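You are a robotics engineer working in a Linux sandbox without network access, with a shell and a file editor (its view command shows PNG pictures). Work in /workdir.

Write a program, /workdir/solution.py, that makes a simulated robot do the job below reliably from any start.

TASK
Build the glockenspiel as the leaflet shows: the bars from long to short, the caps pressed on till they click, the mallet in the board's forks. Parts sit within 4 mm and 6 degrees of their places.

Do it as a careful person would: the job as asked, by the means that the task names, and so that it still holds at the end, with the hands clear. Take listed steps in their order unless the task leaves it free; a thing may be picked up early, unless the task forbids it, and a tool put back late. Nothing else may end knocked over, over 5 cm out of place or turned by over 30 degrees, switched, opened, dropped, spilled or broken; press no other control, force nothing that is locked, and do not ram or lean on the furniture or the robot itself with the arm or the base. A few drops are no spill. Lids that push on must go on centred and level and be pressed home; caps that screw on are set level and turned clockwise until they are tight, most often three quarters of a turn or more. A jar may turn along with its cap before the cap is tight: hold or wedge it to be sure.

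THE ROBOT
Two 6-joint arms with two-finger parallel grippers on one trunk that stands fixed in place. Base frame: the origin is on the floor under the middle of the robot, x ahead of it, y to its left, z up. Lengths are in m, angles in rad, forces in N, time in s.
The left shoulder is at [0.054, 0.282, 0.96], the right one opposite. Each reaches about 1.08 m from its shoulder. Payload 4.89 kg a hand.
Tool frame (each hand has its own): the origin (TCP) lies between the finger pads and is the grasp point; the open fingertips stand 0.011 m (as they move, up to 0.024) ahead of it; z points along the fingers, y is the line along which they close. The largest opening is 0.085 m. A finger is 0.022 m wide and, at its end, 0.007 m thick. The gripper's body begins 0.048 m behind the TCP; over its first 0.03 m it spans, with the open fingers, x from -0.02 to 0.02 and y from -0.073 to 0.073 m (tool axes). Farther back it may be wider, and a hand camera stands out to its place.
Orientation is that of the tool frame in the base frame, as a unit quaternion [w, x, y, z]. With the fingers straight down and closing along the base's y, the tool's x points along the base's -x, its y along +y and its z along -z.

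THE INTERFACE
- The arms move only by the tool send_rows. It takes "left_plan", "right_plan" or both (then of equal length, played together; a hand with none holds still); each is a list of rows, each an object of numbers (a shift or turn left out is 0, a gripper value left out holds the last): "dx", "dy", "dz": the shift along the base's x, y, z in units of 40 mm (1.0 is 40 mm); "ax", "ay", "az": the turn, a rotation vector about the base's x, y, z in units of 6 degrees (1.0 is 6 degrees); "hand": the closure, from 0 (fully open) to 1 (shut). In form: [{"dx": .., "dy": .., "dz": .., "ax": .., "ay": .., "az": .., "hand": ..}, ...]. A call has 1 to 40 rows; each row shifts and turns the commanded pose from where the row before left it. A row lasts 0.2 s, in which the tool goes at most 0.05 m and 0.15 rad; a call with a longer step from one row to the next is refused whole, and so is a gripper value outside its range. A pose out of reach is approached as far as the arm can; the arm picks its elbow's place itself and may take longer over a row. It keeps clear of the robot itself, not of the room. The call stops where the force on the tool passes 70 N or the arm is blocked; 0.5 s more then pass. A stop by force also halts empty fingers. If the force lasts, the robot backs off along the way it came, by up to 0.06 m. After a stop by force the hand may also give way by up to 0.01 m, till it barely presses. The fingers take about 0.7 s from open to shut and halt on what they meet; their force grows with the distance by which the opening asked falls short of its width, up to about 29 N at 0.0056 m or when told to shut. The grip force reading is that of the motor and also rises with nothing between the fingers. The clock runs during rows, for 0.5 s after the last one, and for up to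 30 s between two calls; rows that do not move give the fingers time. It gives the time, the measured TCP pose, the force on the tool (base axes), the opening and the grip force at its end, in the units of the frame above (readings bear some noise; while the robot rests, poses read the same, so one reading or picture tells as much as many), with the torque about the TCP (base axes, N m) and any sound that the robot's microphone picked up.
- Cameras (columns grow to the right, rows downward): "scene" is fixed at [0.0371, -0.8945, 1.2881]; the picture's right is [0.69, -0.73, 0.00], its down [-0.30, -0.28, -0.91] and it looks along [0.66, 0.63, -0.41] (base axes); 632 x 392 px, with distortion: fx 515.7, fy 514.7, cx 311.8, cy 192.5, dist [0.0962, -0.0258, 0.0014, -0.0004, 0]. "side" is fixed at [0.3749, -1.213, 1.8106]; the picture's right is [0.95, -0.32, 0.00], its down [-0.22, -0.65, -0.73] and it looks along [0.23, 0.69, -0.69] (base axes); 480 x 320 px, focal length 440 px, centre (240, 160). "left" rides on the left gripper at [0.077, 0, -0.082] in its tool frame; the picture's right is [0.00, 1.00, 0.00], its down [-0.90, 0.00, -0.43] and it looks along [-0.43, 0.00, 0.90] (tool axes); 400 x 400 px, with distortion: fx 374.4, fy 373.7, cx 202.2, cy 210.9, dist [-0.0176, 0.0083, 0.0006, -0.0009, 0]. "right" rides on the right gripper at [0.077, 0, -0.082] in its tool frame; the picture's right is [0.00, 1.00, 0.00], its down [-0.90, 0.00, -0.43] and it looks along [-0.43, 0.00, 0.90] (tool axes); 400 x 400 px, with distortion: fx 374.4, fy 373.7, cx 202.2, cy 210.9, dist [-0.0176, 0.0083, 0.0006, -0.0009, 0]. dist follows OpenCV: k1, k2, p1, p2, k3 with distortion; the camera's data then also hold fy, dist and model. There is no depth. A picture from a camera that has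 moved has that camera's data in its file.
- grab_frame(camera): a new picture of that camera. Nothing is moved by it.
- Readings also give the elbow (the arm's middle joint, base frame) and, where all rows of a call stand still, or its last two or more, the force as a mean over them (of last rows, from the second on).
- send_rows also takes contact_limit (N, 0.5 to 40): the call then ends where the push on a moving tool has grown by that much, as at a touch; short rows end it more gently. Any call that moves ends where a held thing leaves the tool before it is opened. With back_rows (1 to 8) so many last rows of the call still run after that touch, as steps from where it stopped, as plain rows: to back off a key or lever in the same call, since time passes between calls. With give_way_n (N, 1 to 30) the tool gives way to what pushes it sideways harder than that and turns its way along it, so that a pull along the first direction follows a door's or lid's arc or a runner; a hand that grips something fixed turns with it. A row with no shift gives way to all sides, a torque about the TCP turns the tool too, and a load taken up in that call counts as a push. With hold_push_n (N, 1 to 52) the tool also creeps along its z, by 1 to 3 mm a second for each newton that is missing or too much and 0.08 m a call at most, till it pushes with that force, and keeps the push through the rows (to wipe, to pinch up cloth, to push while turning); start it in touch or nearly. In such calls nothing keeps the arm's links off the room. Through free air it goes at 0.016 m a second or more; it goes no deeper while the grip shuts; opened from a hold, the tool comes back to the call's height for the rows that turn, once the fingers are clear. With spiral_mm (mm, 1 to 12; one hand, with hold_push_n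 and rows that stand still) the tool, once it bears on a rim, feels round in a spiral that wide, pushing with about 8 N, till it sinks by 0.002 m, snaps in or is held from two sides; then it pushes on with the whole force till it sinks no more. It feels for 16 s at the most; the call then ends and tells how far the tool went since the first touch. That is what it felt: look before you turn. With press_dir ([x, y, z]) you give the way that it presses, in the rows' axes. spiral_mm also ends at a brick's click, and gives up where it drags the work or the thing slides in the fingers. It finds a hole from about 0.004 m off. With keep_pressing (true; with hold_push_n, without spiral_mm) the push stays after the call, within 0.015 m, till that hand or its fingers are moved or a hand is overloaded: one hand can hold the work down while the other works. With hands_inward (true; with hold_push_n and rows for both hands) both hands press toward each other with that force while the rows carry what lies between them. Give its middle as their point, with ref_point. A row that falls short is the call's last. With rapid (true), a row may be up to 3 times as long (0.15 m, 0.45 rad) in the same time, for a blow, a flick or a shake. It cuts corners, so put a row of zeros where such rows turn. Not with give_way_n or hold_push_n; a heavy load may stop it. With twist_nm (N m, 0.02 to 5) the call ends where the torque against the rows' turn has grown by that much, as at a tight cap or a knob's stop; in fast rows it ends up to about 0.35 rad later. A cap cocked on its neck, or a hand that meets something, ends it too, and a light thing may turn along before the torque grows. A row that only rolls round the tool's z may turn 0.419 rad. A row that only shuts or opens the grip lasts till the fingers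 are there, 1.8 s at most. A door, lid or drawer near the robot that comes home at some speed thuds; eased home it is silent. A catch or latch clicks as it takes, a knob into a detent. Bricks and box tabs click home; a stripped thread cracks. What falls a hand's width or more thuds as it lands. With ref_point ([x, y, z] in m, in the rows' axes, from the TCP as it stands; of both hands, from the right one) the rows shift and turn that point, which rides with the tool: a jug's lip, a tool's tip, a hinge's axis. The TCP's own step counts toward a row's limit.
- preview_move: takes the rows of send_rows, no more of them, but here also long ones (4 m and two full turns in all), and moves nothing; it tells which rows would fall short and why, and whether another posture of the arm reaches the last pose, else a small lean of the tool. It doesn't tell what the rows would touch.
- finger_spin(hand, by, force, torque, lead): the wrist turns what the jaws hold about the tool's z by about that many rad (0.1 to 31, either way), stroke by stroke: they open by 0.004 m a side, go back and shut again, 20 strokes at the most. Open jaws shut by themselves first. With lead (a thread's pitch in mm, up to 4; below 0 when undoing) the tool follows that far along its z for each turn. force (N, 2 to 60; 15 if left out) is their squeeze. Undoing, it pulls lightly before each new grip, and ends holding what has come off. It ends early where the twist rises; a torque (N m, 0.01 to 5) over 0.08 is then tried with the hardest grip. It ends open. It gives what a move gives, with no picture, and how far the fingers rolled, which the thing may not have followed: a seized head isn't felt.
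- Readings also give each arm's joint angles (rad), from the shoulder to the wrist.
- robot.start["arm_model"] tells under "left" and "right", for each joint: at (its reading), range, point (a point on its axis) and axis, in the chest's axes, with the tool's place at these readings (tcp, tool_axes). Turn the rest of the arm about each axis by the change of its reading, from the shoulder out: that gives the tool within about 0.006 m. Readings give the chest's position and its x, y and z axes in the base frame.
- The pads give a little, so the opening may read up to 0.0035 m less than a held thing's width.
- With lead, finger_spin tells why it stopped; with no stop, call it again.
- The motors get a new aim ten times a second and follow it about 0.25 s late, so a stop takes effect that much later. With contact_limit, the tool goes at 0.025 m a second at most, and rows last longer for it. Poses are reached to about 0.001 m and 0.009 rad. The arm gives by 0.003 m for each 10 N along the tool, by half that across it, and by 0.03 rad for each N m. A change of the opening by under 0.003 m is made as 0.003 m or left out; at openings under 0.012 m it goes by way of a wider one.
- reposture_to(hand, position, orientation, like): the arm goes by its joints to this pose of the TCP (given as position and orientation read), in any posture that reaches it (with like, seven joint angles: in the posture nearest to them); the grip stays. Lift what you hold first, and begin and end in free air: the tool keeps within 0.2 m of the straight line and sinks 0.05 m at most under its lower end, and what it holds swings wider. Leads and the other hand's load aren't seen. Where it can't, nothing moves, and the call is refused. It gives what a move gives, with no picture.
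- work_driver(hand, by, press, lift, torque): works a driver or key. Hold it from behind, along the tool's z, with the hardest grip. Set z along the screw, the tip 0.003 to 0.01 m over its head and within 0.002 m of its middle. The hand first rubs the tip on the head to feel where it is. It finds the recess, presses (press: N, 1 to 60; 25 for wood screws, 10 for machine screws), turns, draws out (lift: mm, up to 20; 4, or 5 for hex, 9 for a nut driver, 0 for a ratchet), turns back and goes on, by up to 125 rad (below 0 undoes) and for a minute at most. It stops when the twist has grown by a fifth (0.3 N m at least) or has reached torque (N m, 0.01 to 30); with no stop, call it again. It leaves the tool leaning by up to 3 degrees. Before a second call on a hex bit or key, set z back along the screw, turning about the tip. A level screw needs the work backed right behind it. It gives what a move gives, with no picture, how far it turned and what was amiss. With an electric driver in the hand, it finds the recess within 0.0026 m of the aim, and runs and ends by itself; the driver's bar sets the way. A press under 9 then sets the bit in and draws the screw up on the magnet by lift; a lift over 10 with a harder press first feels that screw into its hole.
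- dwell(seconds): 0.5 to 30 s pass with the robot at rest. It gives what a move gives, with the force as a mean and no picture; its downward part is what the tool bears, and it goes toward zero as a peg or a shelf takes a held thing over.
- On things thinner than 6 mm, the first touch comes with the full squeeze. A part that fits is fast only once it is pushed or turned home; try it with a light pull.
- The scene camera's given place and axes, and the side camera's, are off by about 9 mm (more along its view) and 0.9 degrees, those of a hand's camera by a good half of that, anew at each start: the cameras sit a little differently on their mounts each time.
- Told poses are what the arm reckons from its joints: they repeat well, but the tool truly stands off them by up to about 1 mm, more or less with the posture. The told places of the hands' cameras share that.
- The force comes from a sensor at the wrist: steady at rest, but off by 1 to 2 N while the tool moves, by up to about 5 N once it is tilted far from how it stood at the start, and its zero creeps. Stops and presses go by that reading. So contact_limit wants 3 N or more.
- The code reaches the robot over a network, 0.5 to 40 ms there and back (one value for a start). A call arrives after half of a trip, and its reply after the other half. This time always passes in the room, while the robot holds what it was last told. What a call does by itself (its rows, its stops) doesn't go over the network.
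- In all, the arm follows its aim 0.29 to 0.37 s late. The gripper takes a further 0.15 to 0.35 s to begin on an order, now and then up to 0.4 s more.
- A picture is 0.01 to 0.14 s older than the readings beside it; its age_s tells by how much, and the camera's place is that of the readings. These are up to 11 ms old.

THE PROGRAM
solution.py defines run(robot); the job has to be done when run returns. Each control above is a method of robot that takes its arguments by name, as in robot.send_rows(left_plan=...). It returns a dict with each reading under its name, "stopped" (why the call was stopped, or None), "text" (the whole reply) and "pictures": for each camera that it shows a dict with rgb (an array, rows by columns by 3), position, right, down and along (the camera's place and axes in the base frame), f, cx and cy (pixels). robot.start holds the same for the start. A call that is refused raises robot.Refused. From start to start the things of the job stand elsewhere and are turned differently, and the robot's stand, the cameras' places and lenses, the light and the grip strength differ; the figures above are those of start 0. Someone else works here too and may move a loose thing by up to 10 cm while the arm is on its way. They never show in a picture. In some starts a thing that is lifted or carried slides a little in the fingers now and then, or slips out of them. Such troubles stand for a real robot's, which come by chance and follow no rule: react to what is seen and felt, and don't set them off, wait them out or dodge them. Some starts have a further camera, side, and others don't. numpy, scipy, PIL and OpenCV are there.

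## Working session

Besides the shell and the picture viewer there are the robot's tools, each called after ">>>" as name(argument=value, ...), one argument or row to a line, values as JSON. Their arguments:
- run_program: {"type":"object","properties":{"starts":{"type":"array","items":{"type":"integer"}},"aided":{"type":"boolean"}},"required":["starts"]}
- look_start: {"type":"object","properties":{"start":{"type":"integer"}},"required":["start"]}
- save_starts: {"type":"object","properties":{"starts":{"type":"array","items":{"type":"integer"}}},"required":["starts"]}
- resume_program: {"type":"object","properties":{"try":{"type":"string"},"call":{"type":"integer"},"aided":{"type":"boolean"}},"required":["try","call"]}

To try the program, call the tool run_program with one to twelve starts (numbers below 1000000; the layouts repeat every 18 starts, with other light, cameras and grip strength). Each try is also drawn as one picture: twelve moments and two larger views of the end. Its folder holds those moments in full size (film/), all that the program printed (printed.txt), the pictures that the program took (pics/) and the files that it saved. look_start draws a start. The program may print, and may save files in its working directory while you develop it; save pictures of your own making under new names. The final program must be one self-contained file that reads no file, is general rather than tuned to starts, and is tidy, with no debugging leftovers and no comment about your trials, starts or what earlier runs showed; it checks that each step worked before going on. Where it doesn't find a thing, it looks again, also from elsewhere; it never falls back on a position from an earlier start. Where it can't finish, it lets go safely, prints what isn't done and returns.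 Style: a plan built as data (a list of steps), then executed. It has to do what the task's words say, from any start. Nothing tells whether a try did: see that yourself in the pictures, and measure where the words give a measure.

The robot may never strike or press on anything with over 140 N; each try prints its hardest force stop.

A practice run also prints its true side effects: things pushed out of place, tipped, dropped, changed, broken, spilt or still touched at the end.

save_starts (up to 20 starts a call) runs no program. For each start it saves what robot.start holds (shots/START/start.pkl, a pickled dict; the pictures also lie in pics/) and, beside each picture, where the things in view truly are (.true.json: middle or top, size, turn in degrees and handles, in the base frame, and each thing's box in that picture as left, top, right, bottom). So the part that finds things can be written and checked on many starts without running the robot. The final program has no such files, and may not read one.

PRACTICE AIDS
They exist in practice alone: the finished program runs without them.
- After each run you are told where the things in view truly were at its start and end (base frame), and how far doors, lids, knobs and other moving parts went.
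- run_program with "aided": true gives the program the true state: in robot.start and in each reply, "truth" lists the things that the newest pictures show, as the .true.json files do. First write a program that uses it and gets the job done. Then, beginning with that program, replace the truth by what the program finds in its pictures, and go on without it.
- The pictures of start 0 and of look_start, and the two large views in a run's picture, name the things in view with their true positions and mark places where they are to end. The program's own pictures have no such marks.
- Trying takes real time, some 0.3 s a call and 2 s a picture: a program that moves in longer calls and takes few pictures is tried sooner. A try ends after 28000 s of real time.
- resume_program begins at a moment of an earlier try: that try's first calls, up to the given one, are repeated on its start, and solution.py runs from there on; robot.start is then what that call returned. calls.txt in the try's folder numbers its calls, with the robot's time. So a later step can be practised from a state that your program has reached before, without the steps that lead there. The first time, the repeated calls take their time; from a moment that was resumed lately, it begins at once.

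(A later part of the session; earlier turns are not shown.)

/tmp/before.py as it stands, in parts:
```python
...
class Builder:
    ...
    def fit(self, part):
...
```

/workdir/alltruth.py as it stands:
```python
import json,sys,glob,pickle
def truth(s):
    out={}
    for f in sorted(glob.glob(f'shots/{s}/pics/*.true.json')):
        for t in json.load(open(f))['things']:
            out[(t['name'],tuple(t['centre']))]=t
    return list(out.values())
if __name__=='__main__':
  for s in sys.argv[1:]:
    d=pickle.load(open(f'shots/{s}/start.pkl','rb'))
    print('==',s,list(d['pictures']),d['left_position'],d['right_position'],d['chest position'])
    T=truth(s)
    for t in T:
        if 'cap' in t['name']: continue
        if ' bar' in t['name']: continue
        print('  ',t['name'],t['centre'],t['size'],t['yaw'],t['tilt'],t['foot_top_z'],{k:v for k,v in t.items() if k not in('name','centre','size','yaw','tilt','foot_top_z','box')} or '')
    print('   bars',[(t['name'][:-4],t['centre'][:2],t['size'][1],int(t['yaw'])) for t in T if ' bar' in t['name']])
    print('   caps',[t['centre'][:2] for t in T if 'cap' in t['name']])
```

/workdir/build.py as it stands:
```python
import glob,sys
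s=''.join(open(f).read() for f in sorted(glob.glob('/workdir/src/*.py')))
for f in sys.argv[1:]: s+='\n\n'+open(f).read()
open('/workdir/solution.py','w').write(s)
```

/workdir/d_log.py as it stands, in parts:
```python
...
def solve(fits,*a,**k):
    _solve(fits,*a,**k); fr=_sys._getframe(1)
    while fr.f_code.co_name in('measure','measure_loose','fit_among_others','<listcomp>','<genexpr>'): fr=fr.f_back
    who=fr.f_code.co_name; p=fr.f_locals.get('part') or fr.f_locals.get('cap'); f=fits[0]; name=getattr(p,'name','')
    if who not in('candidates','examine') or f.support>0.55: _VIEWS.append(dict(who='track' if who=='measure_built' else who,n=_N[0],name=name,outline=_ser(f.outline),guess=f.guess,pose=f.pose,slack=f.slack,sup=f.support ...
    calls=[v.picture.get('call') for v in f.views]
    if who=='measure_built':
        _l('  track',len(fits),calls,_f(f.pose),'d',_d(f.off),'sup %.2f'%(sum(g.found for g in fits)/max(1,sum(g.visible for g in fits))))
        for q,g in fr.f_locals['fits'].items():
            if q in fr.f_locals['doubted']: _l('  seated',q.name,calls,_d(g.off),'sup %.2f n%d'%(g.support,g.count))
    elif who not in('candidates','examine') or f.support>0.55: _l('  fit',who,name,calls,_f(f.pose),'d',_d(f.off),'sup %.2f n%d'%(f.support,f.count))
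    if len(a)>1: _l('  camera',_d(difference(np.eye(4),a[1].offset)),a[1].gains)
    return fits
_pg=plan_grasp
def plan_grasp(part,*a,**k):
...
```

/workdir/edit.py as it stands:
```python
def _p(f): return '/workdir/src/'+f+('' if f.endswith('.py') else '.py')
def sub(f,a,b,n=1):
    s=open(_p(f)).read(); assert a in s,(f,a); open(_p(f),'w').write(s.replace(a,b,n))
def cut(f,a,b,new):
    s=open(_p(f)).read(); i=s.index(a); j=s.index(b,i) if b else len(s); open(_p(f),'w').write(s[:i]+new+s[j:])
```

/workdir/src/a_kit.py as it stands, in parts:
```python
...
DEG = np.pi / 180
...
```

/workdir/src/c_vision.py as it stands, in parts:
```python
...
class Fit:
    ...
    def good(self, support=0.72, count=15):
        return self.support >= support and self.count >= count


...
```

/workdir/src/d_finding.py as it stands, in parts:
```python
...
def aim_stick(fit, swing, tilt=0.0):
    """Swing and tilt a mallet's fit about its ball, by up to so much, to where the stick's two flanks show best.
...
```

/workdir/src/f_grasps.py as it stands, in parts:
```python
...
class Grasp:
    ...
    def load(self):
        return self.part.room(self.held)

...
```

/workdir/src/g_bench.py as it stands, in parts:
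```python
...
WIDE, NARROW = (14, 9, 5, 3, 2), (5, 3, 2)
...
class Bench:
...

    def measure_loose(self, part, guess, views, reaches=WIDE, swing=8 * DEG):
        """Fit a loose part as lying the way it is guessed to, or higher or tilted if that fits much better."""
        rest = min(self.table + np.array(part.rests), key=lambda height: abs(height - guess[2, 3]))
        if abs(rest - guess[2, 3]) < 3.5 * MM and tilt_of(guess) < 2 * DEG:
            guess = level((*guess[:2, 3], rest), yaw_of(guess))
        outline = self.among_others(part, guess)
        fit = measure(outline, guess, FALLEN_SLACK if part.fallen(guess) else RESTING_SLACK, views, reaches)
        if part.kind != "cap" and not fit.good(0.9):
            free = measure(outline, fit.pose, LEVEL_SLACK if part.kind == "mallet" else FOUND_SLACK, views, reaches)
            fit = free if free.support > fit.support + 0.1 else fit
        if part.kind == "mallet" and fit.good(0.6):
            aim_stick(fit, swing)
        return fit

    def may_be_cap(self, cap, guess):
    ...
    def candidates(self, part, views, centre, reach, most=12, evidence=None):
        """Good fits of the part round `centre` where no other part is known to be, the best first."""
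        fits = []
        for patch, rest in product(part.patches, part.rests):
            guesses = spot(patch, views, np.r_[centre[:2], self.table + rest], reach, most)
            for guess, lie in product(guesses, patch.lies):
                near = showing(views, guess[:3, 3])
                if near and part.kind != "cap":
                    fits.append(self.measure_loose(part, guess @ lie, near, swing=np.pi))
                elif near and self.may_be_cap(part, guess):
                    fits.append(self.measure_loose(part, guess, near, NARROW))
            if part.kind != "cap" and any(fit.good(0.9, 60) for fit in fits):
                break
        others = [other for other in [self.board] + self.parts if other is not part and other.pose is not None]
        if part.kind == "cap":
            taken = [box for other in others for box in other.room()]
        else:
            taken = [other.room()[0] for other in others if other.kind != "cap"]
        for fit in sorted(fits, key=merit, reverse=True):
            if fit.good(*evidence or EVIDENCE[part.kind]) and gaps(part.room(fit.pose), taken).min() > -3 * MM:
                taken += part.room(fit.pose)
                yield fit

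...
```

```bash
cd /workdir && for s in 122 125; do sed -n '/STEP fit the mallet/,/see_held/p' runs/035_start$s/log.txt | cut -c1-160; done; grep -B12 -A3 "seated red bar's cap \[259\]" runs/035_start123/log.txt | cut -c1-160
```

```text
STEP fit the mallet after #406
plan mallet (704.8 -38.4 742.3|y-88.3 t0.0) right lean -14 cant 22 x 16 open 23 turns 0 0 3.0s
   #407 travel l n19  t610 [ 438.   457.1 1130.2] F [0.1, 0.1, 0.1] w85.1   
   #408 travel r n17  t614 [711.8 -54.7 809.4] F [0.6, -0.7, -0.1] w23.1   
  fit confirm mallet [409] (704.6 -38.9 740.5|y-88.4 t0.0) d (0.44 -0.14 -0.03|0.00 0.01 -0.12) sup 0.97 n34
  fit candidates mallet [409] (616.2 -130.2 740.5|y0.2 t0.0) d (-0.06 0.25 -0.03|0.00 0.00 0.22) sup 0.97 n34
  fit candidates mallet [409] (506.4 -155.3 740.6|y-0.8 t0.0) d (2.62 -0.90 -0.02|0.00 0.00 -0.80) sup 0.59 n21
  fit candidates mallet [409] (613.7 -131.6 730.1|y0.2 t0.0) d (0.41 0.26 0.02|-0.00 -0.00 0.23) sup 0.60 n21
  fit candidates mallet [409] (615.4 -130.6 737.8|y0.2 t0.0) d (1.72 1.06 7.69|0.00 -0.01 0.00) sup 1.00 n35
  fit candidates mallet [409] (498.1 -158.1 730.0|y-0.6 t0.0) d (4.87 -0.65 -0.03|-0.00 0.01 -0.57) sup 0.57 n20
  fit candidates mallet [409] (497.4 -158.3 729.3|y-0.6 t0.0) d (-0.68 -0.21 -0.76|0.00 0.00 -0.00) sup 0.57 n20
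  fit candidates mallet [409] (617.4 -129.7 744.5|y0.3 t0.0) d (-4.51 -2.55 -21.54|-0.00 0.02 -0.00) sup 0.86 n30
plan mallet (703.6 -39.2 737.8|y-88.3 t0.0) right lean -14 cant 22 x 16 open 23 turns 0 0 3.1s
   #410 travel r n3  t619 [711.4 -55.1 808.8] F [0.5, -0.7, -0.5] w23.1   
  fit confirm mallet [411] (704.0 -38.8 740.5|y-87.9 t0.0) d (-0.42 0.41 -0.02|0.00 0.00 0.36) sup 0.94 n33
  fit candidates mallet [411] (616.4 -129.7 740.5|y-0.0 t0.0) d (-0.27 -0.00 -0.03|0.00 0.00 -0.00) sup 0.94 n33
  fit candidates mallet [411] (613.8 -131.2 730.1|y0.0 t0.0) d (0.20 0.02 0.02|-0.00 -0.00 0.02) sup 0.60 n21
  fit candidates mallet [411] (615.6 -130.2 737.7|y0.0 t0.0) d (1.71 1.05 7.58|0.00 -0.01 0.00) sup 1.00 n35
  fit candidates mallet [411] (617.6 -129.9 744.8|y0.5 t0.0) d (-5.22 -3.65 -21.30|-0.00 0.02 -0.00) sup 0.86 n30
plan mallet (701.0 -39.3 737.7|y-86.5 t0.0) right lean -14 cant 22 x 16 open 23 turns 0 0 3.1s
   #412 travel r n3  t624 [709.5 -55.8 807.9] F [1.0, -0.6, -0.4] w23.1   
  fit confirm mallet [413] (701.3 -38.7 740.5|y-86.2 t0.0) d (-0.57 0.37 -0.03|0.00 0.01 0.33) sup 0.94 n33
  fit candidates mallet [413] (616.4 -129.7 740.5|y0.1 t0.0) d (-0.55 0.12 -0.04|0.00 0.01 0.11) sup 0.94 n33
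  fit candidates mallet [413] (613.8 -131.2 730.1|y0.1 t0.0) d (1.30 0.08 0.02|-0.00 -0.00 0.08) sup 0.63 n22
  fit candidates mallet [413] (615.6 -130.1 737.6|y0.1 t0.0) d (1.79 1.16 7.51|0.00 -0.01 0.00) sup 1.00 n35
  fit candidates mallet [413] (617.6 -129.5 744.5|y0.4 t0.0) d (-4.60 -3.04 -21.53|-0.00 0.02 -0.00) sup 0.86 n30
plan mallet (705.3 -38.5 740.5|y-88.6 t0.0) right lean -14 cant 22 x 16 open 23 turns 0 0 3.0s
   #414 travel r n3  t629 [712.3 -54.4 807.9] F [0.9, -0.4, -0.6] w23.1   
  fit confirm mallet [415] (705.3 -38.8 740.5|y-88.6 t0.0) d (0.28 0.08 -0.03|0.00 0.01 0.08) sup 0.94 n33
  fit candidates mallet [415] (616.6 -130.2 740.5|y0.3 t0.0) d (-0.13 0.31 -0.03|0.00 0.01 0.28) sup 0.94 n33
  fit candidates mallet [415] (614.0 -131.7 730.1|y0.3 t0.0) d (0.21 0.30 0.02|-0.00 -0.00 0.26) sup 0.58 n20
  fit candidates mallet [415] (615.8 -130.6 737.8|y0.3 t0.0) d (1.87 1.16 7.72|0.00 -0.01 0.00) sup 1.00 n35
  fit candidates mallet [415] (617.7 -129.6 744.3|y0.2 t0.0) d (-4.53 -2.32 -21.78|0.00 0.02 -0.00) sup 0.86 n30
  fit candidates mallet [415] (553.5 -165.0 765.7|y0.3 t0.0) d (-0.27 -0.25 -0.35|-0.00 0.00 -0.00) sup 0.56 n16
plan mallet (704.8 -38.8 740.5|y-88.2 t0.0) right lean -14 cant 22 x 16 open 23 turns 0 0 2.9s
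   #416 travel r n3  t634 [711.7 -55.  807.7] F [0.9, -0.6, -0.6] w23.1   
  fit confirm mallet [417] (704.7 -39.0 740.5|y-88.3 t0.0) d (0.19 -0.07 -0.04|0.00 0.01 -0.07) sup 0.97 n34
  fit candidates mallet [417] (616.5 -130.5 740.5|y0.3 t0.0) d (0.15 0.35 -0.04|0.00 0.01 0.31) sup 0.97 n34
  fit candidates mallet [417] (613.9 -131.9 730.1|y0.3 t0.0) d (0.58 0.37 0.02|-0.00 -0.00 0.33) sup 0.60 n21
  fit candidates mallet [417] (615.6 -130.9 737.7|y0.3 t0.0) d (1.75 1.06 7.63|0.00 -0.01 0.00) sup 1.00 n35
  fit candidates mallet [417] (617.6 -129.7 744.4|y0.2 t0.0) d (-5.14 -3.60 -21.63|-0.00 0.02 -0.00) sup 0.89 n31
plan mallet (705.0 -39.0 740.5|y-88.4 t0.0) right lean -14 cant 22 x 16 open 23 turns 0 0 3.1s
   #418 travel r n3  t638 [713.1 -55.4 807.9] F [0.6, -0.2, -0.4] w23.1   
  fit confirm mallet [419] (704.9 -38.9 740.5|y-88.5 t0.0) d (-0.15 -0.11 -0.04|0.00 0.01 -0.10) sup 0.97 n34
   #420 grab r n1  t639 [706.4 -54.5 788.9] F [0.4, -0.1, -0.2] w23.1   
   #421 grab r n1 {'contact_limit': 5.0} t641 [708.1 -54.7 757.6] F [0.7, -0.7, -0.4] w23.1   
   #422 grab r n1  t642 [708.1 -54.7 757.5] F [0.8, -0.6, -0.4] w6.8   
  fit see_held mallet [423] (699.2 -39.0 740.5|y-85.1 t0.0) d (-0.17 -0.06 0.01|-0.00 -0.02 -0.05) sup 0.94 n33
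STEP fit the mallet after #475
plan mallet (525.4 316.6 740.9|y-41.0 t0.0) left lean 5 cant -0 x 19 open 23 turns 0 0 0.3s
   #476 travel l n9  t691 [539.1 304.6 806.5] F [0.3, 0.6, 0.2] w22.8   
  fit confirm mallet [477] (525.6 316.5 740.7|y-41.0 t0.0) d (0.28 0.02 -0.03|0.00 0.01 0.02) sup 0.81 n28
  fit confirm mallet [477] (526.5 315.6 739.6|y-41.0 t0.0) d (1.26 -0.04 -1.13|-0.00 0.00 -0.00) sup 0.81 n28
   #478 grab l n1  t692 [539.3 304.7 789.9] F [-0.5, 0.4, 0.2] w22.8   
   #479 grab l n1 {'contact_limit': 5.0} t694 [540.  304.3 759.9] F [-0.4, 0.8, 0.5] w22.8   
   #480 grab l n1  t695 [540.  304.3 759.8] F [-0.3, 0.5, 0.3] w6.8   
  fit see_held mallet [481] (525.6 316.5 740.7|y-41.0 t0.0) d (-0.00 0.00 0.00|-0.00 -0.00 0.00) sup 0.00 n0
   #252 settle r n1  t364 [964.7  -9.8 806.6] F [-0.7, -0.3, -0.4] w12.5   
  fit see_held red bar's cap [253] (969.8 -6.5 777.7|y29.6 t0.6) d (-0.01 0.18 0.11|-0.05 -0.45 -0.00) sup 0.90 n10
  fit see_held red bar's cap [253] (965.8 -9.6 777.4|y29.6 t0.5) d (-5.09 -0.51 -0.17|0.10 -0.35 -0.00) sup 0.31 n4
  track 11 [248, 253] (880.9 -97.2 720.4|y-105.2 t0.1) d (-0.11 -0.22 0.92|0.07 -0.01 0.04) sup 0.88
   #254 lower r n1 {'contact_limit': 5.0} t366 [964.8  -9.6 796.1] F [-0.9, -0.7, 1.1] w12.5 the force on the tool changed   
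   #255 lower r n6 {'hold_push_n': 12.0, 'press_dir': [0, 0, -1], 'spiral_mm': 3} t370 [965.4  -7.3 787. ] F [-0.7, -0.9, 1.1] w12.5 it sank and bears again, or
  fit see_held red bar's cap [256] (970.9 -3.9 758.3|y29.6 t1.8) d (0.00 0.02 0.11|-0.01 -0.44 -0.00) sup 1.00 n11
  fit see_held red bar's cap [256] (970.9 -3.9 758.3|y29.6 t1.8) d (0.00 0.02 0.11|-0.01 -0.44 -0.00) sup 1.00 n11
  track 11 [256] (882.5 -95.9 719.8|y-105.1 t0.1) d (-1.69 1.19 0.28|0.04 0.10 0.16) sup 0.96
   #257 release r n1  t372 [965.4  -7.2 786.1] F [-1.0, -0.6, 0.3] w20.0   
   #258 release r n4  t374 [965.3  -7.2 835.7] F [-0.8, -0.5, -0.7] w20.0   
  track 12 [259] (881.7 -98.7 719.2|y-105.4 t0.1) d (2.94 -0.10 -0.32|0.00 -0.15 -0.28) sup 0.82
  seated red bar's cap [259] (-3.07 -0.78 2.13|0.30 -0.29 0.02) sup 1.00 n26
   #260 travel r n7  t376 [927.3 -74.7 918.2] F [-0.1, -0.3, -0.2] w85.3   
   #262 travel r n7  t378 [870.6 -49.2 900.4] F [-0.4, -0.6, -0.2] w85.3   
   #264 travel r n7  t380 [892.   23.1 916.3] F [-0.6, -0.2, 0.0] w85.3   
```

```bash
cd /workdir && python3 - <<'E'
from edit import *
sub('g_bench','def measure_loose(self, part, guess, views, reaches=WIDE, swing=8 * DEG):','def measure_loose(self, part, guess, views, reaches=WIDE):')
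sub('g_bench','''        if part.kind == "mallet" and fit.good(0.6):
            aim_stick(fit, swing)
        return fit
''','''        return fit
''')
sub('g_bench','''                    fits.append(self.measure_loose(part, guess @ lie, near, swing=np.pi))
''','''                    fits.append(self.measure_loose(part, guess @ lie, near))
                    if part.kind == "mallet" and fits[-1].good(0.6):
                        aim_stick(fits[-1], np.pi)
''')
E
python3 - <<'E'
# stick direction from the survey against the truth
import glob,pickle,re,numpy as np,os
from alltruth import truth
for d in sorted(glob.glob('/workdir/runs/035*')+glob.glob('/workdir/runs/026*')):
    S=pickle.load(open(d+'/states.pkl','rb')); P=S['fit the red rail']['parts'][-1][0]; k=int(d.split('start')[-1])
    t=[t for t in truth(k%18) if t['name']=='mallet'][0]
    print(k,'%.1f'%(((np.degrees(np.arctan2(P[1,0],P[0,0]))-t['yaw'])+180)%360-180),end=' | ')
E
python3 build.py d_log.py
```

```text
100 0.6 | 101 0.5 | 102 0.0 | 103 -0.2 | 104 0.1 | 105 -0.0 | 106 0.9 | 107 0.0 | 108 0.9 | 109 0.6 | 110 0.2 | 111 0.6 | 115 0.4 | 116 0.7 | 117 0.3 | 118 -0.1 | 119 0.5 | 120 0.9 | 121 -0.0 | 122 0.7 | 123 -0.1 | 124 0.2 | 125 0.3 | 126 0.8 | 
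```

>>> run_program(
  starts=[127,128,129,130,131,132,133,134,135,136,137,138],
)

```text
start 127: the program ran to its end; ended at 751 s after 513 calls; force stops 0; side effects: none; picture: runs/037_start127/film.png
truly, at the start (base frame, m): glockenspiel board middle [0.801, 0.017, 0.735], turned -85.0 degrees; red felted rail middle [0.739, -0.225, 0.739], turned -3.0 degrees; green felted rail middle [0.845, -0.268, 0.736], turned 2.0 degrees; red bar middle [0.674, 0.379, 0.734], turned -101.0 degrees; orange bar middle [0.844, 0.321, 0.734], turned -118.0 degrees; yellow bar middle [0.654, 0.271, 0.734], turned -101.0 degrees; green bar middle [0.895, 0.418, 0.734], turned -118.0 degrees; teal bar middle [0.819, 0.272, 0.734], turned -118.0 degrees; blue bar middle [0.685, 0.433, 0.734], turned -101.0 degrees; purple bar middle [0.87, 0.369, 0.734], turned -118.0 degrees; pink bar middle [0.664, 0.325, 0.734], turned -101.0 degrees; mallet middle [0.623, 0.0, 0.741], turned -86.0 degrees; pin cap middle [0.79, -0.182, 0.726], turned 96.0 degrees; pin cap middle [0.777, -0.342, 0.726], turned -106.0 degrees; pin cap middle [0.96, -0.37, 0.726], turned 145.0 degrees; pin cap middle [0.821, -0.364, 0.726], turned 6.0 degrees
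truly, at the end (base frame, m): glockenspiel board middle [0.801, 0.018, 0.735], turned -85.0 degrees; red felted rail middle [0.857, 0.023, 0.748], turned 91.0 degrees; green felted rail middle [0.781, 0.017, 0.745], turned 98.0 degrees; red bar middle [0.811, 0.132, 0.753], turned -85.0 degrees; orange bar middle [0.813, 0.101, 0.753], turned -85.0 degrees; yellow bar middle [0.816, 0.068, 0.753], turned -85.0 degrees; green bar middle [0.819, 0.036, 0.753], turned -85.0 degrees; teal bar middle [0.821, 0.004, 0.753], turned -85.0 degrees; blue bar middle [0.824, -0.028, 0.753], turned -85.0 degrees; purple bar middle [0.826, -0.06, 0.753], turned -86.0 degrees; pink bar middle [0.829, -0.092, 0.753], turned -85.0 degrees; mallet middle [0.706, 0.011, 0.746], turned -85.0 degrees; pin cap middle [0.854, 0.135, 0.763], turned 131.0 degrees; pin cap middle [0.86, -0.089, 0.763], turned -53.0 degrees; pin cap middle [0.858, -0.025, 0.763], turned -166.0 degrees; pin cap middle [0.857, 0.007, 0.763], turned 57.0 degrees
Trying to fit the green rail: it slipped out of the fingers.

start 128: the program ran to its end; ended at 644 s after 446 calls; force stops 0; side effects: none; picture: runs/037_start128/film.png
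truly, at the start (base frame, m): glockenspiel board middle [0.83, -0.084, 0.735], turned -89.0 degrees; red felted rail middle [0.614, -0.215, 0.739], turned -90.0 degrees; green felted rail middle [0.898, -0.358, 0.736], turned -173.0 degrees; red bar middle [0.712, 0.246, 0.734], turned -85.0 degrees; orange bar middle [0.913, 0.195, 0.734], turned -98.0 degrees; yellow bar middle [0.721, 0.136, 0.734], turned -85.0 degrees; green bar middle [0.928, 0.304, 0.734], turned -98.0 degrees; teal bar middle [0.905, 0.14, 0.734], turned -98.0 degrees; blue bar middle [0.708, 0.301, 0.734], turned -85.0 degrees; purple bar middle [0.92, 0.249, 0.734], turned -98.0 degrees; pink bar middle [0.716, 0.191, 0.734], turned -85.0 degrees; mallet middle [0.666, -0.065, 0.741], turned -89.0 degrees; pin cap middle [0.889, -0.482, 0.726], turned 106.0 degrees; pin cap middle [0.768, -0.456, 0.726], turned -71.0 degrees; pin cap middle [0.726, -0.472, 0.726], turned 75.0 degrees; pin cap middle [0.82, -0.27, 0.726], turned 24.0 degrees
truly, at the end (base frame, m): glockenspiel board middle [0.831, -0.085, 0.735], turned -89.0 degrees; red felted rail middle [0.888, -0.085, 0.748], turned -92.0 degrees; green felted rail middle [0.813, -0.085, 0.745], turned -85.0 degrees; red bar middle [0.848, 0.028, 0.753], turned -90.0 degrees; orange bar middle [0.849, -0.004, 0.753], turned -90.0 degrees; yellow bar middle [0.849, -0.036, 0.753], turned -89.0 degrees; green bar middle [0.85, -0.068, 0.753], turned -90.0 degrees; teal bar middle [0.851, -0.1, 0.753], turned -89.0 degrees; blue bar middle [0.852, -0.132, 0.753], turned -89.0 degrees; purple bar middle [0.852, -0.164, 0.753], turned -90.0 degrees; pink bar middle [0.853, -0.196, 0.753], turned -90.0 degrees; mallet middle [0.736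, -0.085, 0.746], turned -89.0 degrees; pin cap middle [0.886, -0.133, 0.763], turned 167.0 degrees; pin cap middle [0.887, -0.101, 0.763], turned -8.0 degrees; pin cap middle [0.885, -0.165, 0.763], turned 136.0 degrees; pin cap middle [0.889, -0.037, 0.763], turned 57.0 degrees

start 129: the program ran to its end; ended at 756 s after 490 calls; force stops 0; side effects: none; picture: runs/037_start129/film.png
truly, at the start (base frame, m): glockenspiel board middle [0.876, 0.009, 0.735], turned -96.0 degrees; red felted rail middle [0.829, -0.195, 0.739], turned -2.0 degrees; green felted rail middle [0.829, -0.28, 0.736], turned -3.0 degrees; red bar middle [0.722, 0.372, 0.734], turned -91.0 degrees; orange bar middle [0.936, 0.301, 0.734], turned -82.0 degrees; yellow bar middle [0.721, 0.262, 0.734], turned -91.0 degrees; green bar middle [0.92, 0.409, 0.734], turned -82.0 degrees; teal bar middle [0.944, 0.246, 0.734], turned -82.0 degrees; blue bar middle [0.723, 0.427, 0.734], turned -91.0 degrees; purple bar middle [0.928, 0.355, 0.734], turned -82.0 degrees; pink bar middle [0.722, 0.317, 0.734], turned -91.0 degrees; mallet middle [0.641, -0.063, 0.741], turned -92.0 degrees; pin cap middle [0.826, -0.364, 0.726], turned -106.0 degrees; pin cap middle [0.68, -0.343, 0.726], turned -58.0 degrees; pin cap middle [0.632, -0.232, 0.726], turned 86.0 degrees; pin cap middle [0.717, -0.36, 0.726], turned 79.0 degrees
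truly, at the end (base frame, m): glockenspiel board middle [0.877, 0.009, 0.735], turned -96.0 degrees; red felted rail middle [0.933, 0.004, 0.748], turned 81.0 degrees; green felted rail middle [0.858, 0.012, 0.745], turned 88.0 degrees; red bar middle [0.908, 0.12, 0.753], turned -96.0 degrees; orange bar middle [0.904, 0.088, 0.753], turned -96.0 degrees; yellow bar middle [0.901, 0.055, 0.753], turned -97.0 degrees; green bar middle [0.898, 0.024, 0.753], turned -96.0 degrees; teal bar middle [0.895, -0.008, 0.753], turned -96.0 degrees; blue bar middle [0.891, -0.039, 0.753], turned -96.0 degrees; purple bar middle [0.888, -0.072, 0.753], turned -96.0 degrees; pink bar middle [0.884, -0.104, 0.753], turned -96.0 degrees; mallet middle [0.783, 0.019, 0.746], turned -96.0 degrees; pin cap middle [0.941, 0.051, 0.763], turned -67.0 degrees; pin cap middle [0.921, -0.075, 0.763], turned -4.0 degrees; pin cap middle [0.946, 0.083, 0.763], turned 81.0 degrees; pin cap middle [0.931, -0.012, 0.763], turned 103.0 degrees
Trying to fit the orange bar's cap: the fingers didn't shut on the orange bar's cap.

start 130: the program ran to its end; ended at 809 s after 535 calls; force stops 0; side effects: none; picture: runs/037_start130/film.png
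truly, at the start (base frame, m): glockenspiel board middle [0.856, -0.088, 0.735], turned 90.0 degrees; red felted rail middle [0.821, -0.284, 0.739], turned 2.0 degrees; green felted rail middle [0.965, -0.393, 0.736], turned -1.0 degrees; red bar middle [0.732, 0.267, 0.734], turned -90.0 degrees; orange bar middle [0.924, 0.18, 0.734], turned -109.0 degrees; yellow bar middle [0.731, 0.157, 0.734], turned -90.0 degrees; green bar middle [0.96, 0.284, 0.734], turned -109.0 degrees; teal bar middle [0.906, 0.128, 0.734], turned -109.0 degrees; blue bar middle [0.732, 0.322, 0.734], turned -90.0 degrees; purple bar middle [0.942, 0.232, 0.734], turned -109.0 degrees; pink bar middle [0.731, 0.212, 0.734], turned -90.0 degrees; mallet middle [0.679, -0.019, 0.741], turned -74.0 degrees; pin cap middle [0.668, -0.334, 0.726], turned -75.0 degrees; pin cap middle [0.789, -0.383, 0.726], turned -106.0 degrees; pin cap middle [0.832, -0.428, 0.726], turned 32.0 degrees; pin cap middle [0.694, -0.187, 0.726], turned -60.0 degrees
truly, at the end (base frame, m): glockenspiel board middle [0.857, -0.088, 0.735], turned 90.0 degrees; red felted rail middle [0.802, -0.088, 0.748], turned 87.0 degrees; green felted rail middle [0.877, -0.087, 0.745], turned 94.0 degrees; red bar middle [0.841, -0.201, 0.753], turned -89.0 degrees; orange bar middle [0.839, -0.167, 0.753], turned -90.0 degrees; yellow bar middle [0.839, -0.135, 0.753], turned -89.0 degrees; green bar middle [0.839, -0.103, 0.753], turned -90.0 degrees; teal bar middle [0.839, -0.071, 0.753], turned -89.0 degrees; blue bar middle [0.838, -0.04, 0.753], turned -89.0 degrees; purple bar middle [0.838, -0.007, 0.753], turned -89.0 degrees; pink bar middle [0.838, 0.025, 0.753], turned -90.0 degrees; mallet middle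 [0.951, -0.087, 0.746], turned 90.0 degrees; pin cap middle [0.798, -0.168, 0.763], turned -30.0 degrees; pin cap middle [0.8, -0.136, 0.763], turned -60.0 degrees; pin cap middle [0.803, -0.072, 0.763], turned 92.0 degrees; pin cap middle [0.797, -0.2, 0.763], turned -45.0 degrees
Trying to fit the mallet: the board isn't where it was.
Trying to fit the mallet: the board isn't where it was.

start 131: the program ran to its end; ended at 453 s after 282 calls; force stops 0; side effects: none; picture: runs/037_start131/film.png
truly, at the start (base frame, m): glockenspiel board middle [0.79, -0.095, 0.735], turned -96.0 degrees; red felted rail middle [0.743, -0.314, 0.739], turned 0.0 degrees; green felted rail middle [0.728, -0.385, 0.736], turned 0.0 degrees; red bar middle [0.66, 0.23, 0.734], turned -88.0 degrees; orange bar middle [0.91, 0.205, 0.734], turned -123.0 degrees; yellow bar middle [0.664, 0.121, 0.734], turned -88.0 degrees; green bar middle [0.969, 0.297, 0.734], turned -123.0 degrees; teal bar middle [0.88, 0.159, 0.734], turned -123.0 degrees; blue bar middle [0.658, 0.285, 0.734], turned -88.0 degrees; purple bar middle [0.939, 0.251, 0.734], turned -123.0 degrees; pink bar middle [0.662, 0.175, 0.734], turned -88.0 degrees; mallet middle [0.608, -0.099, 0.741], turned -99.0 degrees; pin cap middle [0.567, -0.325, 0.726], turned -17.0 degrees; pin cap middle [0.92, -0.48, 0.726], turned 178.0 degrees; pin cap middle [0.94, -0.301, 0.726], turned 146.0 degrees; pin cap middle [0.779, -0.484, 0.726], turned 89.0 degrees
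truly, at the end (base frame, m): glockenspiel board middle [0.79, -0.095, 0.735], turned -96.0 degrees; red felted rail middle [0.839, -0.138, 0.758], turned 82.0 degrees; green felted rail middle [0.728, -0.385, 0.736], turned 0.0 degrees; red bar middle [0.66, 0.23, 0.734], turned -88.0 degrees; orange bar middle [0.91, 0.205, 0.734], turned -123.0 degrees; yellow bar middle [0.664, 0.121, 0.734], turned -88.0 degrees; green bar middle [0.969, 0.297, 0.734], turned -123.0 degrees; teal bar middle [0.88, 0.159, 0.734], turned -123.0 degrees; blue bar middle [0.658, 0.285, 0.734], turned -88.0 degrees; purple bar middle [0.939, 0.251, 0.734], turned -123.0 degrees; pink bar middle [0.662, 0.175, 0.734], turned -88.0 degrees; mallet middle [0.608, -0.099, 0.741], turned -99.0 degrees; pin cap middle [0.567, -0.325, 0.726], turned -17.0 degrees; pin cap middle [0.92, -0.48, 0.726], turned 178.0 degrees; pin cap middle [0.94, -0.301, 0.726], turned 146.0 degrees; pin cap middle [0.779, -0.484, 0.726], turned 89.0 degrees
Trying to fit the red rail: it slipped out of the fingers.
Trying to fit the red rail: it slipped out of the fingers.
Trying to fit the red rail: the red rail won't go on.
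Trying to fit the red rail: it slipped out of the fingers.
Not done: fit the red rail; fit the green rail; fit the red bar; fit the orange bar; fit the yellow bar; fit the green bar; fit the teal bar; fit the blue bar; fit the purple bar; fit the pink bar; fit the red bar's cap; press the red bar's cap home; fit the orange bar's cap; press the orange bar's cap home; fit the yellow bar's cap; press the yellow bar's cap home; fit the green bar's cap; press the green bar's cap home; fit the teal bar's cap; press the teal bar's cap home; fit the blue bar's cap; press the blue bar's cap home; fit the purple bar's cap; press the purple bar's cap home; fit the pink bar's cap; press the pink bar's cap home; fit the mallet; check the instrument

start 132: the program ran to its end; ended at 737 s after 476 calls; force stops 0; side effects: none; picture: runs/037_start132/film.png
truly, at the start (base frame, m): glockenspiel board middle [0.79, 0.06, 0.735], turned -92.0 degrees; red felted rail middle [0.727, -0.158, 0.739], turned 0.0 degrees; green felted rail middle [0.872, -0.389, 0.736], turned 166.0 degrees; red bar middle [0.646, 0.395, 0.734], turned -89.0 degrees; orange bar middle [0.825, 0.354, 0.734], turned -88.0 degrees; yellow bar middle [0.649, 0.285, 0.734], turned -89.0 degrees; green bar middle [0.821, 0.464, 0.734], turned -88.0 degrees; teal bar middle [0.827, 0.299, 0.734], turned -88.0 degrees; blue bar middle [0.645, 0.45, 0.734], turned -89.0 degrees; purple bar middle [0.823, 0.409, 0.734], turned -88.0 degrees; pink bar middle [0.648, 0.34, 0.734], turned -89.0 degrees; mallet middle [0.6, 0.061, 0.741], turned -92.0 degrees; pin cap middle [1.002, -0.291, 0.726], turned 132.0 degrees; pin cap middle [0.698, -0.327, 0.726], turned 36.0 degrees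; pin cap middle [0.645, -0.238, 0.726], turned 114.0 degrees; pin cap middle [0.935, -0.177, 0.726], turned -14.0 degrees
truly, at the end (base frame, m): glockenspiel board middle [0.791, 0.06, 0.735], turned -92.0 degrees; red felted rail middle [0.847, 0.057, 0.748], turned -96.0 degrees; green felted rail middle [0.772, 0.06, 0.745], turned -89.0 degrees; red bar middle [0.815, 0.171, 0.753], turned -93.0 degrees; orange bar middle [0.814, 0.139, 0.753], turned -93.0 degrees; yellow bar middle [0.813, 0.107, 0.753], turned -93.0 degrees; green bar middle [0.811, 0.076, 0.753], turned -93.0 degrees; teal bar middle [0.809, 0.042, 0.753], turned -93.0 degrees; blue bar middle [0.808, 0.01, 0.753], turned -92.0 degrees; purple bar middle [0.807, -0.021, 0.753], turned -93.0 degrees; pink bar middle [0.805, -0.054, 0.753], turned -92.0 degrees; mallet middle [0.696, 0.063, 0.746], turned -92.0 degrees; pin cap middle [0.839, -0.023, 0.763], turned -170.0 degrees; pin cap middle [0.836, -0.055, 0.763], turned 79.0 degrees; pin cap middle [0.843, 0.009, 0.763], turned -175.0 degrees; pin cap middle [0.849, 0.073, 0.763], turned 44.0 degrees
Trying to fit the yellow bar's cap: the fingers didn't shut on the yellow bar's cap.

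start 133: the program ran to its end; ended at 653 s after 454 calls; force stops 0; side effects: none; picture: runs/037_start133/film.png
truly, at the start (base frame, m): glockenspiel board middle [0.791, -0.004, 0.735], turned -91.0 degrees; red felted rail middle [0.736, -0.21, 0.739], turned 2.0 degrees; green felted rail middle [0.765, -0.262, 0.736], turned 0.0 degrees; red bar middle [0.678, 0.302, 0.734], turned -87.0 degrees; orange bar middle [0.856, 0.303, 0.734], turned -89.0 degrees; yellow bar middle [0.684, 0.192, 0.734], turned -87.0 degrees; green bar middle [0.853, 0.413, 0.734], turned -89.0 degrees; teal bar middle [0.857, 0.248, 0.734], turned -89.0 degrees; blue bar middle [0.675, 0.357, 0.734], turned -87.0 degrees; purple bar middle [0.854, 0.358, 0.734], turned -89.0 degrees; pink bar middle [0.681, 0.247, 0.734], turned -87.0 degrees; mallet middle [0.594, 0.025, 0.741], turned -95.0 degrees; pin cap middle [0.784, -0.342, 0.726], turned 5.0 degrees; pin cap middle [0.635, -0.348, 0.726], turned -167.0 degrees; pin cap middle [0.878, -0.314, 0.726], turned -30.0 degrees; pin cap middle [0.953, -0.25, 0.726], turned -89.0 degrees
truly, at the end (base frame, m): glockenspiel board middle [0.792, -0.003, 0.735], turned -91.0 degrees; red felted rail middle [0.849, -0.003, 0.748], turned 86.0 degrees; green felted rail middle [0.773, -0.002, 0.745], turned 92.0 degrees; red bar middle [0.813, 0.109, 0.753], turned -91.0 degrees; orange bar middle [0.813, 0.078, 0.753], turned -91.0 degrees; yellow bar middle [0.812, 0.045, 0.753], turned -91.0 degrees; green bar middle [0.812, 0.013, 0.753], turned -91.0 degrees; teal bar middle [0.811, -0.018, 0.753], turned -91.0 degrees; blue bar middle [0.811, -0.05, 0.753], turned -91.0 degrees; purple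 bar middle [0.81, -0.082, 0.753], turned -91.0 degrees; pink bar middle [0.81, -0.115, 0.753], turned -91.0 degrees; mallet middle [0.698, 0.0, 0.746], turned -91.0 degrees; pin cap middle [0.843, -0.083, 0.763], turned 50.0 degrees; pin cap middle [0.841, -0.115, 0.763], turned -123.0 degrees; pin cap middle [0.847, -0.019, 0.763], turned 45.0 degrees; pin cap middle [0.85, 0.013, 0.763], turned -16.0 degrees

start 134: the program ran to its end; ended at 663 s after 460 calls; force stops 0; side effects: none; picture: runs/037_start134/film.png
truly, at the start (base frame, m): glockenspiel board middle [0.837, 0.064, 0.735], turned -88.0 degrees; red felted rail middle [0.796, -0.376, 0.739], turned -1.0 degrees; green felted rail middle [0.821, -0.261, 0.736], turned -4.0 degrees; red bar middle [0.706, 0.38, 0.734], turned -89.0 degrees; orange bar middle [0.918, 0.352, 0.734], turned -91.0 degrees; yellow bar middle [0.709, 0.271, 0.734], turned -89.0 degrees; green bar middle [0.92, 0.462, 0.734], turned -91.0 degrees; teal bar middle [0.916, 0.297, 0.734], turned -91.0 degrees; blue bar middle [0.705, 0.435, 0.734], turned -89.0 degrees; purple bar middle [0.919, 0.407, 0.734], turned -91.0 degrees; pink bar middle [0.708, 0.326, 0.734], turned -89.0 degrees; mallet middle [0.648, 0.04, 0.741], turned -84.0 degrees; pin cap middle [0.874, -0.174, 0.726], turned -97.0 degrees; pin cap middle [0.713, -0.17, 0.726], turned -50.0 degrees; pin cap middle [0.758, -0.171, 0.726], turned 31.0 degrees; pin cap middle [0.703, -0.135, 0.726], turned 85.0 degrees
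truly, at the end (base frame, m): glockenspiel board middle [0.838, 0.064, 0.735], turned -88.0 degrees; red felted rail middle [0.894, 0.066, 0.748], turned 88.0 degrees; green felted rail middle [0.819, 0.063, 0.745], turned 95.0 degrees; red bar middle [0.854, 0.176, 0.753], turned -88.0 degrees; orange bar middle [0.855, 0.146, 0.753], turned -87.0 degrees; yellow bar middle [0.856, 0.112, 0.753], turned -88.0 degrees; green bar middle [0.857, 0.08, 0.753], turned -88.0 degrees; teal bar middle [0.858, 0.049, 0.753], turned -88.0 degrees; blue bar middle [0.858, 0.016, 0.753], turned -87.0 degrees; purple bar middle [0.859, -0.016, 0.753], turned -87.0 degrees; pink bar middle [0.86, -0.048, 0.753], turned -88.0 degrees; mallet middle [0.743, 0.06, 0.746], turned -88.0 degrees; pin cap middle [0.896, 0.146, 0.763], turned -95.0 degrees; pin cap middle [0.894, 0.05, 0.763], turned -78.0 degrees; pin cap middle [0.895, 0.082, 0.763], turned -12.0 degrees; pin cap middle [0.895, 0.114, 0.763], turned 42.0 degrees

start 135: the program ran to its end; ended at 856 s after 553 calls; force stops 0; side effects: none; picture: runs/037_start135/film.png
truly, at the start (base frame, m): glockenspiel board middle [0.877, -0.016, 0.735], turned -175.0 degrees; red felted rail middle [0.861, -0.215, 0.739], turned -8.0 degrees; green felted rail middle [0.773, -0.334, 0.736], turned 172.0 degrees; red bar middle [0.716, 0.308, 0.734], turned -101.0 degrees; orange bar middle [0.948, 0.232, 0.734], turned -110.0 degrees; yellow bar middle [0.695, 0.2, 0.734], turned -101.0 degrees; green bar middle [0.985, 0.336, 0.734], turned -110.0 degrees; teal bar middle [0.929, 0.181, 0.734], turned -110.0 degrees; blue bar middle [0.727, 0.362, 0.734], turned -101.0 degrees; purple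 bar middle [0.966, 0.284, 0.734], turned -110.0 degrees; pink bar middle [0.705, 0.254, 0.734], turned -101.0 degrees; mallet middle [0.656, -0.082, 0.741], turned -79.0 degrees; pin cap middle [0.773, -0.453, 0.726], turned -102.0 degrees; pin cap middle [0.802, -0.492, 0.726], turned 155.0 degrees; pin cap middle [0.74, -0.477, 0.726], turned -15.0 degrees; pin cap middle [0.946, -0.416, 0.726], turned 98.0 degrees
truly, at the end (base frame, m): glockenspiel board middle [0.878, -0.016, 0.735], turned -175.0 degrees; red felted rail middle [0.883, -0.071, 0.748], turned 2.0 degrees; green felted rail middle [0.877, 0.003, 0.745], turned -172.0 degrees; red bar middle [0.991, -0.024, 0.753], turned -175.0 degrees; orange bar middle [0.96, -0.027, 0.753], turned -175.0 degrees; yellow bar middle [0.929, -0.029, 0.753], turned -175.0 degrees; green bar middle [0.896, -0.032, 0.753], turned -175.0 degrees; teal bar middle [0.864, -0.035, 0.753], turned -175.0 degrees; blue bar middle [0.832, -0.038, 0.753], turned -175.0 degrees; purple bar middle [0.8, -0.04, 0.753], turned -175.0 degrees; pink bar middle [0.768, -0.043, 0.753], turned -175.0 degrees; mallet middle [0.87, 0.08, 0.746], turned -175.0 degrees; pin cap middle [0.899, -0.071, 0.763], turned -52.0 degrees; pin cap middle [0.803, -0.074, 0.763], turned 154.0 degrees; pin cap middle [0.835, -0.073, 0.763], turned 5.0 degrees; pin cap middle [0.995, -0.068, 0.763], turned 119.0 degrees
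Trying to fit the purple bar's cap: the purple bar's cap doesn't sit right.

start 136: the program ran to its end; ended at 633 s after 431 calls; force stops 0; side effects: none; picture: runs/037_start136/film.png
truly, at the start (base frame, m): glockenspiel board middle [0.803, -0.112, 0.735], turned -92.0 degrees; red felted rail middle [0.78, -0.318, 0.739], turned 2.0 degrees; green felted rail middle [0.715, -0.392, 0.736], turned 3.0 degrees; red bar middle [0.668, 0.207, 0.734], turned -88.0 degrees; orange bar middle [0.879, 0.198, 0.734], turned -111.0 degrees; yellow bar middle [0.671, 0.097, 0.734], turned -88.0 degrees; green bar middle [0.919, 0.3, 0.734], turned -111.0 degrees; teal bar middle [0.859, 0.147, 0.734], turned -111.0 degrees; blue bar middle [0.666, 0.262, 0.734], turned -88.0 degrees; purple bar middle [0.899, 0.249, 0.734], turned -111.0 degrees; pink bar middle [0.669, 0.152, 0.734], turned -88.0 degrees; mallet middle [0.61, -0.083, 0.741], turned -91.0 degrees; pin cap middle [0.651, -0.23, 0.726], turned 166.0 degrees; pin cap middle [0.604, -0.236, 0.726], turned 96.0 degrees; pin cap middle [0.905, -0.389, 0.726], turned 164.0 degrees; pin cap middle [0.595, -0.299, 0.726], turned 177.0 degrees
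truly, at the end (base frame, m): glockenspiel board middle [0.805, -0.112, 0.735], turned -92.0 degrees; red felted rail middle [0.861, -0.114, 0.748], turned 85.0 degrees; green felted rail middle [0.786, -0.111, 0.745], turned 92.0 degrees; red bar middle [0.828, 0.0, 0.753], turned -92.0 degrees; orange bar middle [0.826, -0.031, 0.753], turned -92.0 degrees; yellow bar middle [0.825, -0.064, 0.753], turned -92.0 degrees; green bar middle [0.824, -0.097, 0.753], turned -92.0 degrees; teal bar middle [0.823, -0.128, 0.753], turned -92.0 degrees; blue bar middle [0.823, -0.161, 0.753], turned -92.0 degrees; purple bar middle [0.821, -0.192, 0.753], turned -92.0 degrees; pink bar middle [0.82, -0.225, 0.753], turned -92.0 degrees; mallet middle [0.71, -0.109, 0.746], turned -92.0 degrees; pin cap middle [0.87, -0.002, 0.763], turned 149.0 degrees; pin cap middle [0.868, -0.034, 0.763], turned 170.0 degrees; pin cap middle [0.865, -0.066, 0.763], turned -153.0 degrees; pin cap middle [0.859, -0.13, 0.763], turned -140.0 degrees

start 137: the program ran to its end; ended at 665 s after 414 calls; force stops 0; side effects: none; picture: runs/037_start137/film.png
truly, at the start (base frame, m): glockenspiel board middle [0.813, 0.015, 0.735], turned -86.0 degrees; red felted rail middle [0.84, -0.196, 0.739], turned 175.0 degrees; green felted rail middle [0.764, -0.283, 0.736], turned 176.0 degrees; red bar middle [0.674, 0.335, 0.734], turned -91.0 degrees; orange bar middle [0.879, 0.273, 0.734], turned -91.0 degrees; yellow bar middle [0.671, 0.225, 0.734], turned -91.0 degrees; green bar middle [0.881, 0.383, 0.734], turned -91.0 degrees; teal bar middle [0.878, 0.218, 0.734], turned -91.0 degrees; blue bar middle [0.675, 0.39, 0.734], turned -91.0 degrees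; purple bar middle [0.88, 0.328, 0.734], turned -91.0 degrees; pink bar middle [0.672, 0.28, 0.734], turned -91.0 degrees; mallet middle [0.623, 0.078, 0.741], turned -94.0 degrees; pin cap middle [0.697, -0.412, 0.726], turned -131.0 degrees; pin cap middle [0.626, -0.155, 0.726], turned 69.0 degrees; pin cap middle [0.877, -0.385, 0.726], turned -3.0 degrees; pin cap middle [0.633, -0.102, 0.726], turned 26.0 degrees
truly, at the end (base frame, m): glockenspiel board middle [0.813, 0.015, 0.735], turned -86.0 degrees; red felted rail middle [0.868, 0.019, 0.748], turned -90.0 degrees; green felted rail middle [0.794, 0.014, 0.745], turned -83.0 degrees; red bar middle [0.713, 0.283, 0.739], turned -91.0 degrees; orange bar middle [0.879, 0.273, 0.734], turned -91.0 degrees; yellow bar middle [0.671, 0.225, 0.734], turned -92.0 degrees; green bar middle [0.881, 0.383, 0.734], turned -91.0 degrees; teal bar middle [0.878, 0.218, 0.734], turned -91.0 degrees; blue bar middle [0.675, 0.39, 0.734], turned -92.0 degrees; purple bar middle [0.88, 0.328, 0.734], turned -91.0 degrees; pink bar middle [0.673, 0.282, 0.735], turned -88.0 degrees; mallet middle [0.623, 0.078, 0.741], turned -94.0 degrees; pin cap middle [0.697, -0.412, 0.726], turned -131.0 degrees; pin cap middle [0.626, -0.155, 0.726], turned 69.0 degrees; pin cap middle [0.877, -0.385, 0.726], turned -3.0 degrees; pin cap middle [0.633, -0.102, 0.726], turned 26.0 degrees
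Trying to fit the red rail: it slipped out of the fingers.
Trying to fit the red bar: it slipped out of the fingers.
Trying to fit the red bar: the red bar doesn't lie in the hand as it should.
Trying to fit the red bar: the red bar doesn't lie in the hand as it should.
Trying to fit the red bar: the red bar won't go on.
Not done: fit the red bar; fit the orange bar; fit the yellow bar; fit the green bar; fit the teal bar; fit the blue bar; fit the purple bar; fit the pink bar; fit the red bar's cap; press the red bar's cap home; fit the orange bar's cap; press the orange bar's cap home; fit the yellow bar's cap; press the yellow bar's cap home; fit the green bar's cap; press the green bar's cap home; fit the teal bar's cap; press the teal bar's cap home; fit the blue bar's cap; press the blue bar's cap home; fit the purple bar's cap; press the purple bar's cap home; fit the pink bar's cap; press the pink bar's cap home; fit the mallet; check the instrument

start 138: the program ran to its end; ended at 639 s after 444 calls; force stops 0; side effects: none; picture: runs/037_start138/film.png
truly, at the start (base frame, m): glockenspiel board middle [0.809, -0.048, 0.735], turned 95.0 degrees; red felted rail middle [0.753, -0.268, 0.739], turned 2.0 degrees; green felted rail middle [0.738, -0.308, 0.736], turned 2.0 degrees; red bar middle [0.655, 0.279, 0.734], turned -79.0 degrees; orange bar middle [0.846, 0.213, 0.734], turned -84.0 degrees; yellow bar middle [0.676, 0.171, 0.734], turned -79.0 degrees; green bar middle [0.834, 0.322, 0.734], turned -84.0 degrees; teal bar middle [0.852, 0.158, 0.734], turned -84.0 degrees; blue bar middle [0.644, 0.333, 0.734], turned -79.0 degrees; purple bar middle [0.84, 0.268, 0.734], turned -84.0 degrees; pink bar middle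 [0.665, 0.225, 0.734], turned -79.0 degrees; mallet middle [0.589, 0.005, 0.741], turned -91.0 degrees; pin cap middle [0.918, -0.404, 0.726], turned 25.0 degrees; pin cap middle [0.767, -0.402, 0.726], turned -8.0 degrees; pin cap middle [0.651, -0.447, 0.726], turned 152.0 degrees; pin cap middle [0.774, -0.364, 0.726], turned -13.0 degrees
truly, at the end (base frame, m): glockenspiel board middle [0.809, -0.048, 0.735], turned 95.0 degrees; red felted rail middle [0.754, -0.053, 0.748], turned 91.0 degrees; green felted rail middle [0.829, -0.047, 0.745], turned 98.0 degrees; red bar middle [0.801, -0.162, 0.753], turned -86.0 degrees; orange bar middle [0.798, -0.13, 0.753], turned -86.0 degrees; yellow bar middle [0.796, -0.098, 0.753], turned -86.0 degrees; green bar middle [0.833, 0.321, 0.734], turned -84.0 degrees; teal bar middle [0.852, 0.158, 0.734], turned -84.0 degrees; blue bar middle [0.644, 0.333, 0.734], turned -79.0 degrees; purple bar middle [0.84, 0.268, 0.734], turned -84.0 degrees; pink bar middle [0.665, 0.225, 0.734], turned -79.0 degrees; mallet middle [0.589, 0.005, 0.741], turned -91.0 degrees; pin cap middle [0.918, -0.404, 0.726], turned 25.0 degrees; pin cap middle [0.767, -0.402, 0.726], turned -8.0 degrees; pin cap middle [0.651, -0.447, 0.726], turned 152.0 degrees; pin cap middle [0.774, -0.364, 0.726], turned -13.0 degrees
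Trying to fit the green bar: the green bar won't go on.
Trying to fit the green bar: the green bar won't go on.
Trying to fit the green bar: the green bar won't go on.
Trying to fit the green bar: the green bar won't go on.
Not done: fit the green bar; fit the teal bar; fit the blue bar; fit the purple bar; fit the pink bar; fit the red bar's cap; press the red bar's cap home; fit the orange bar's cap; press the orange bar's cap home; fit the yellow bar's cap; press the yellow bar's cap home; fit the green bar's cap; press the green bar's cap home; fit the teal bar's cap; press the teal bar's cap home; fit the blue bar's cap; press the blue bar's cap home; fit the purple bar's cap; press the purple bar's cap home; fit the pink bar's cap; press the pink bar's cap home; fit the mallet; check the instrument
```

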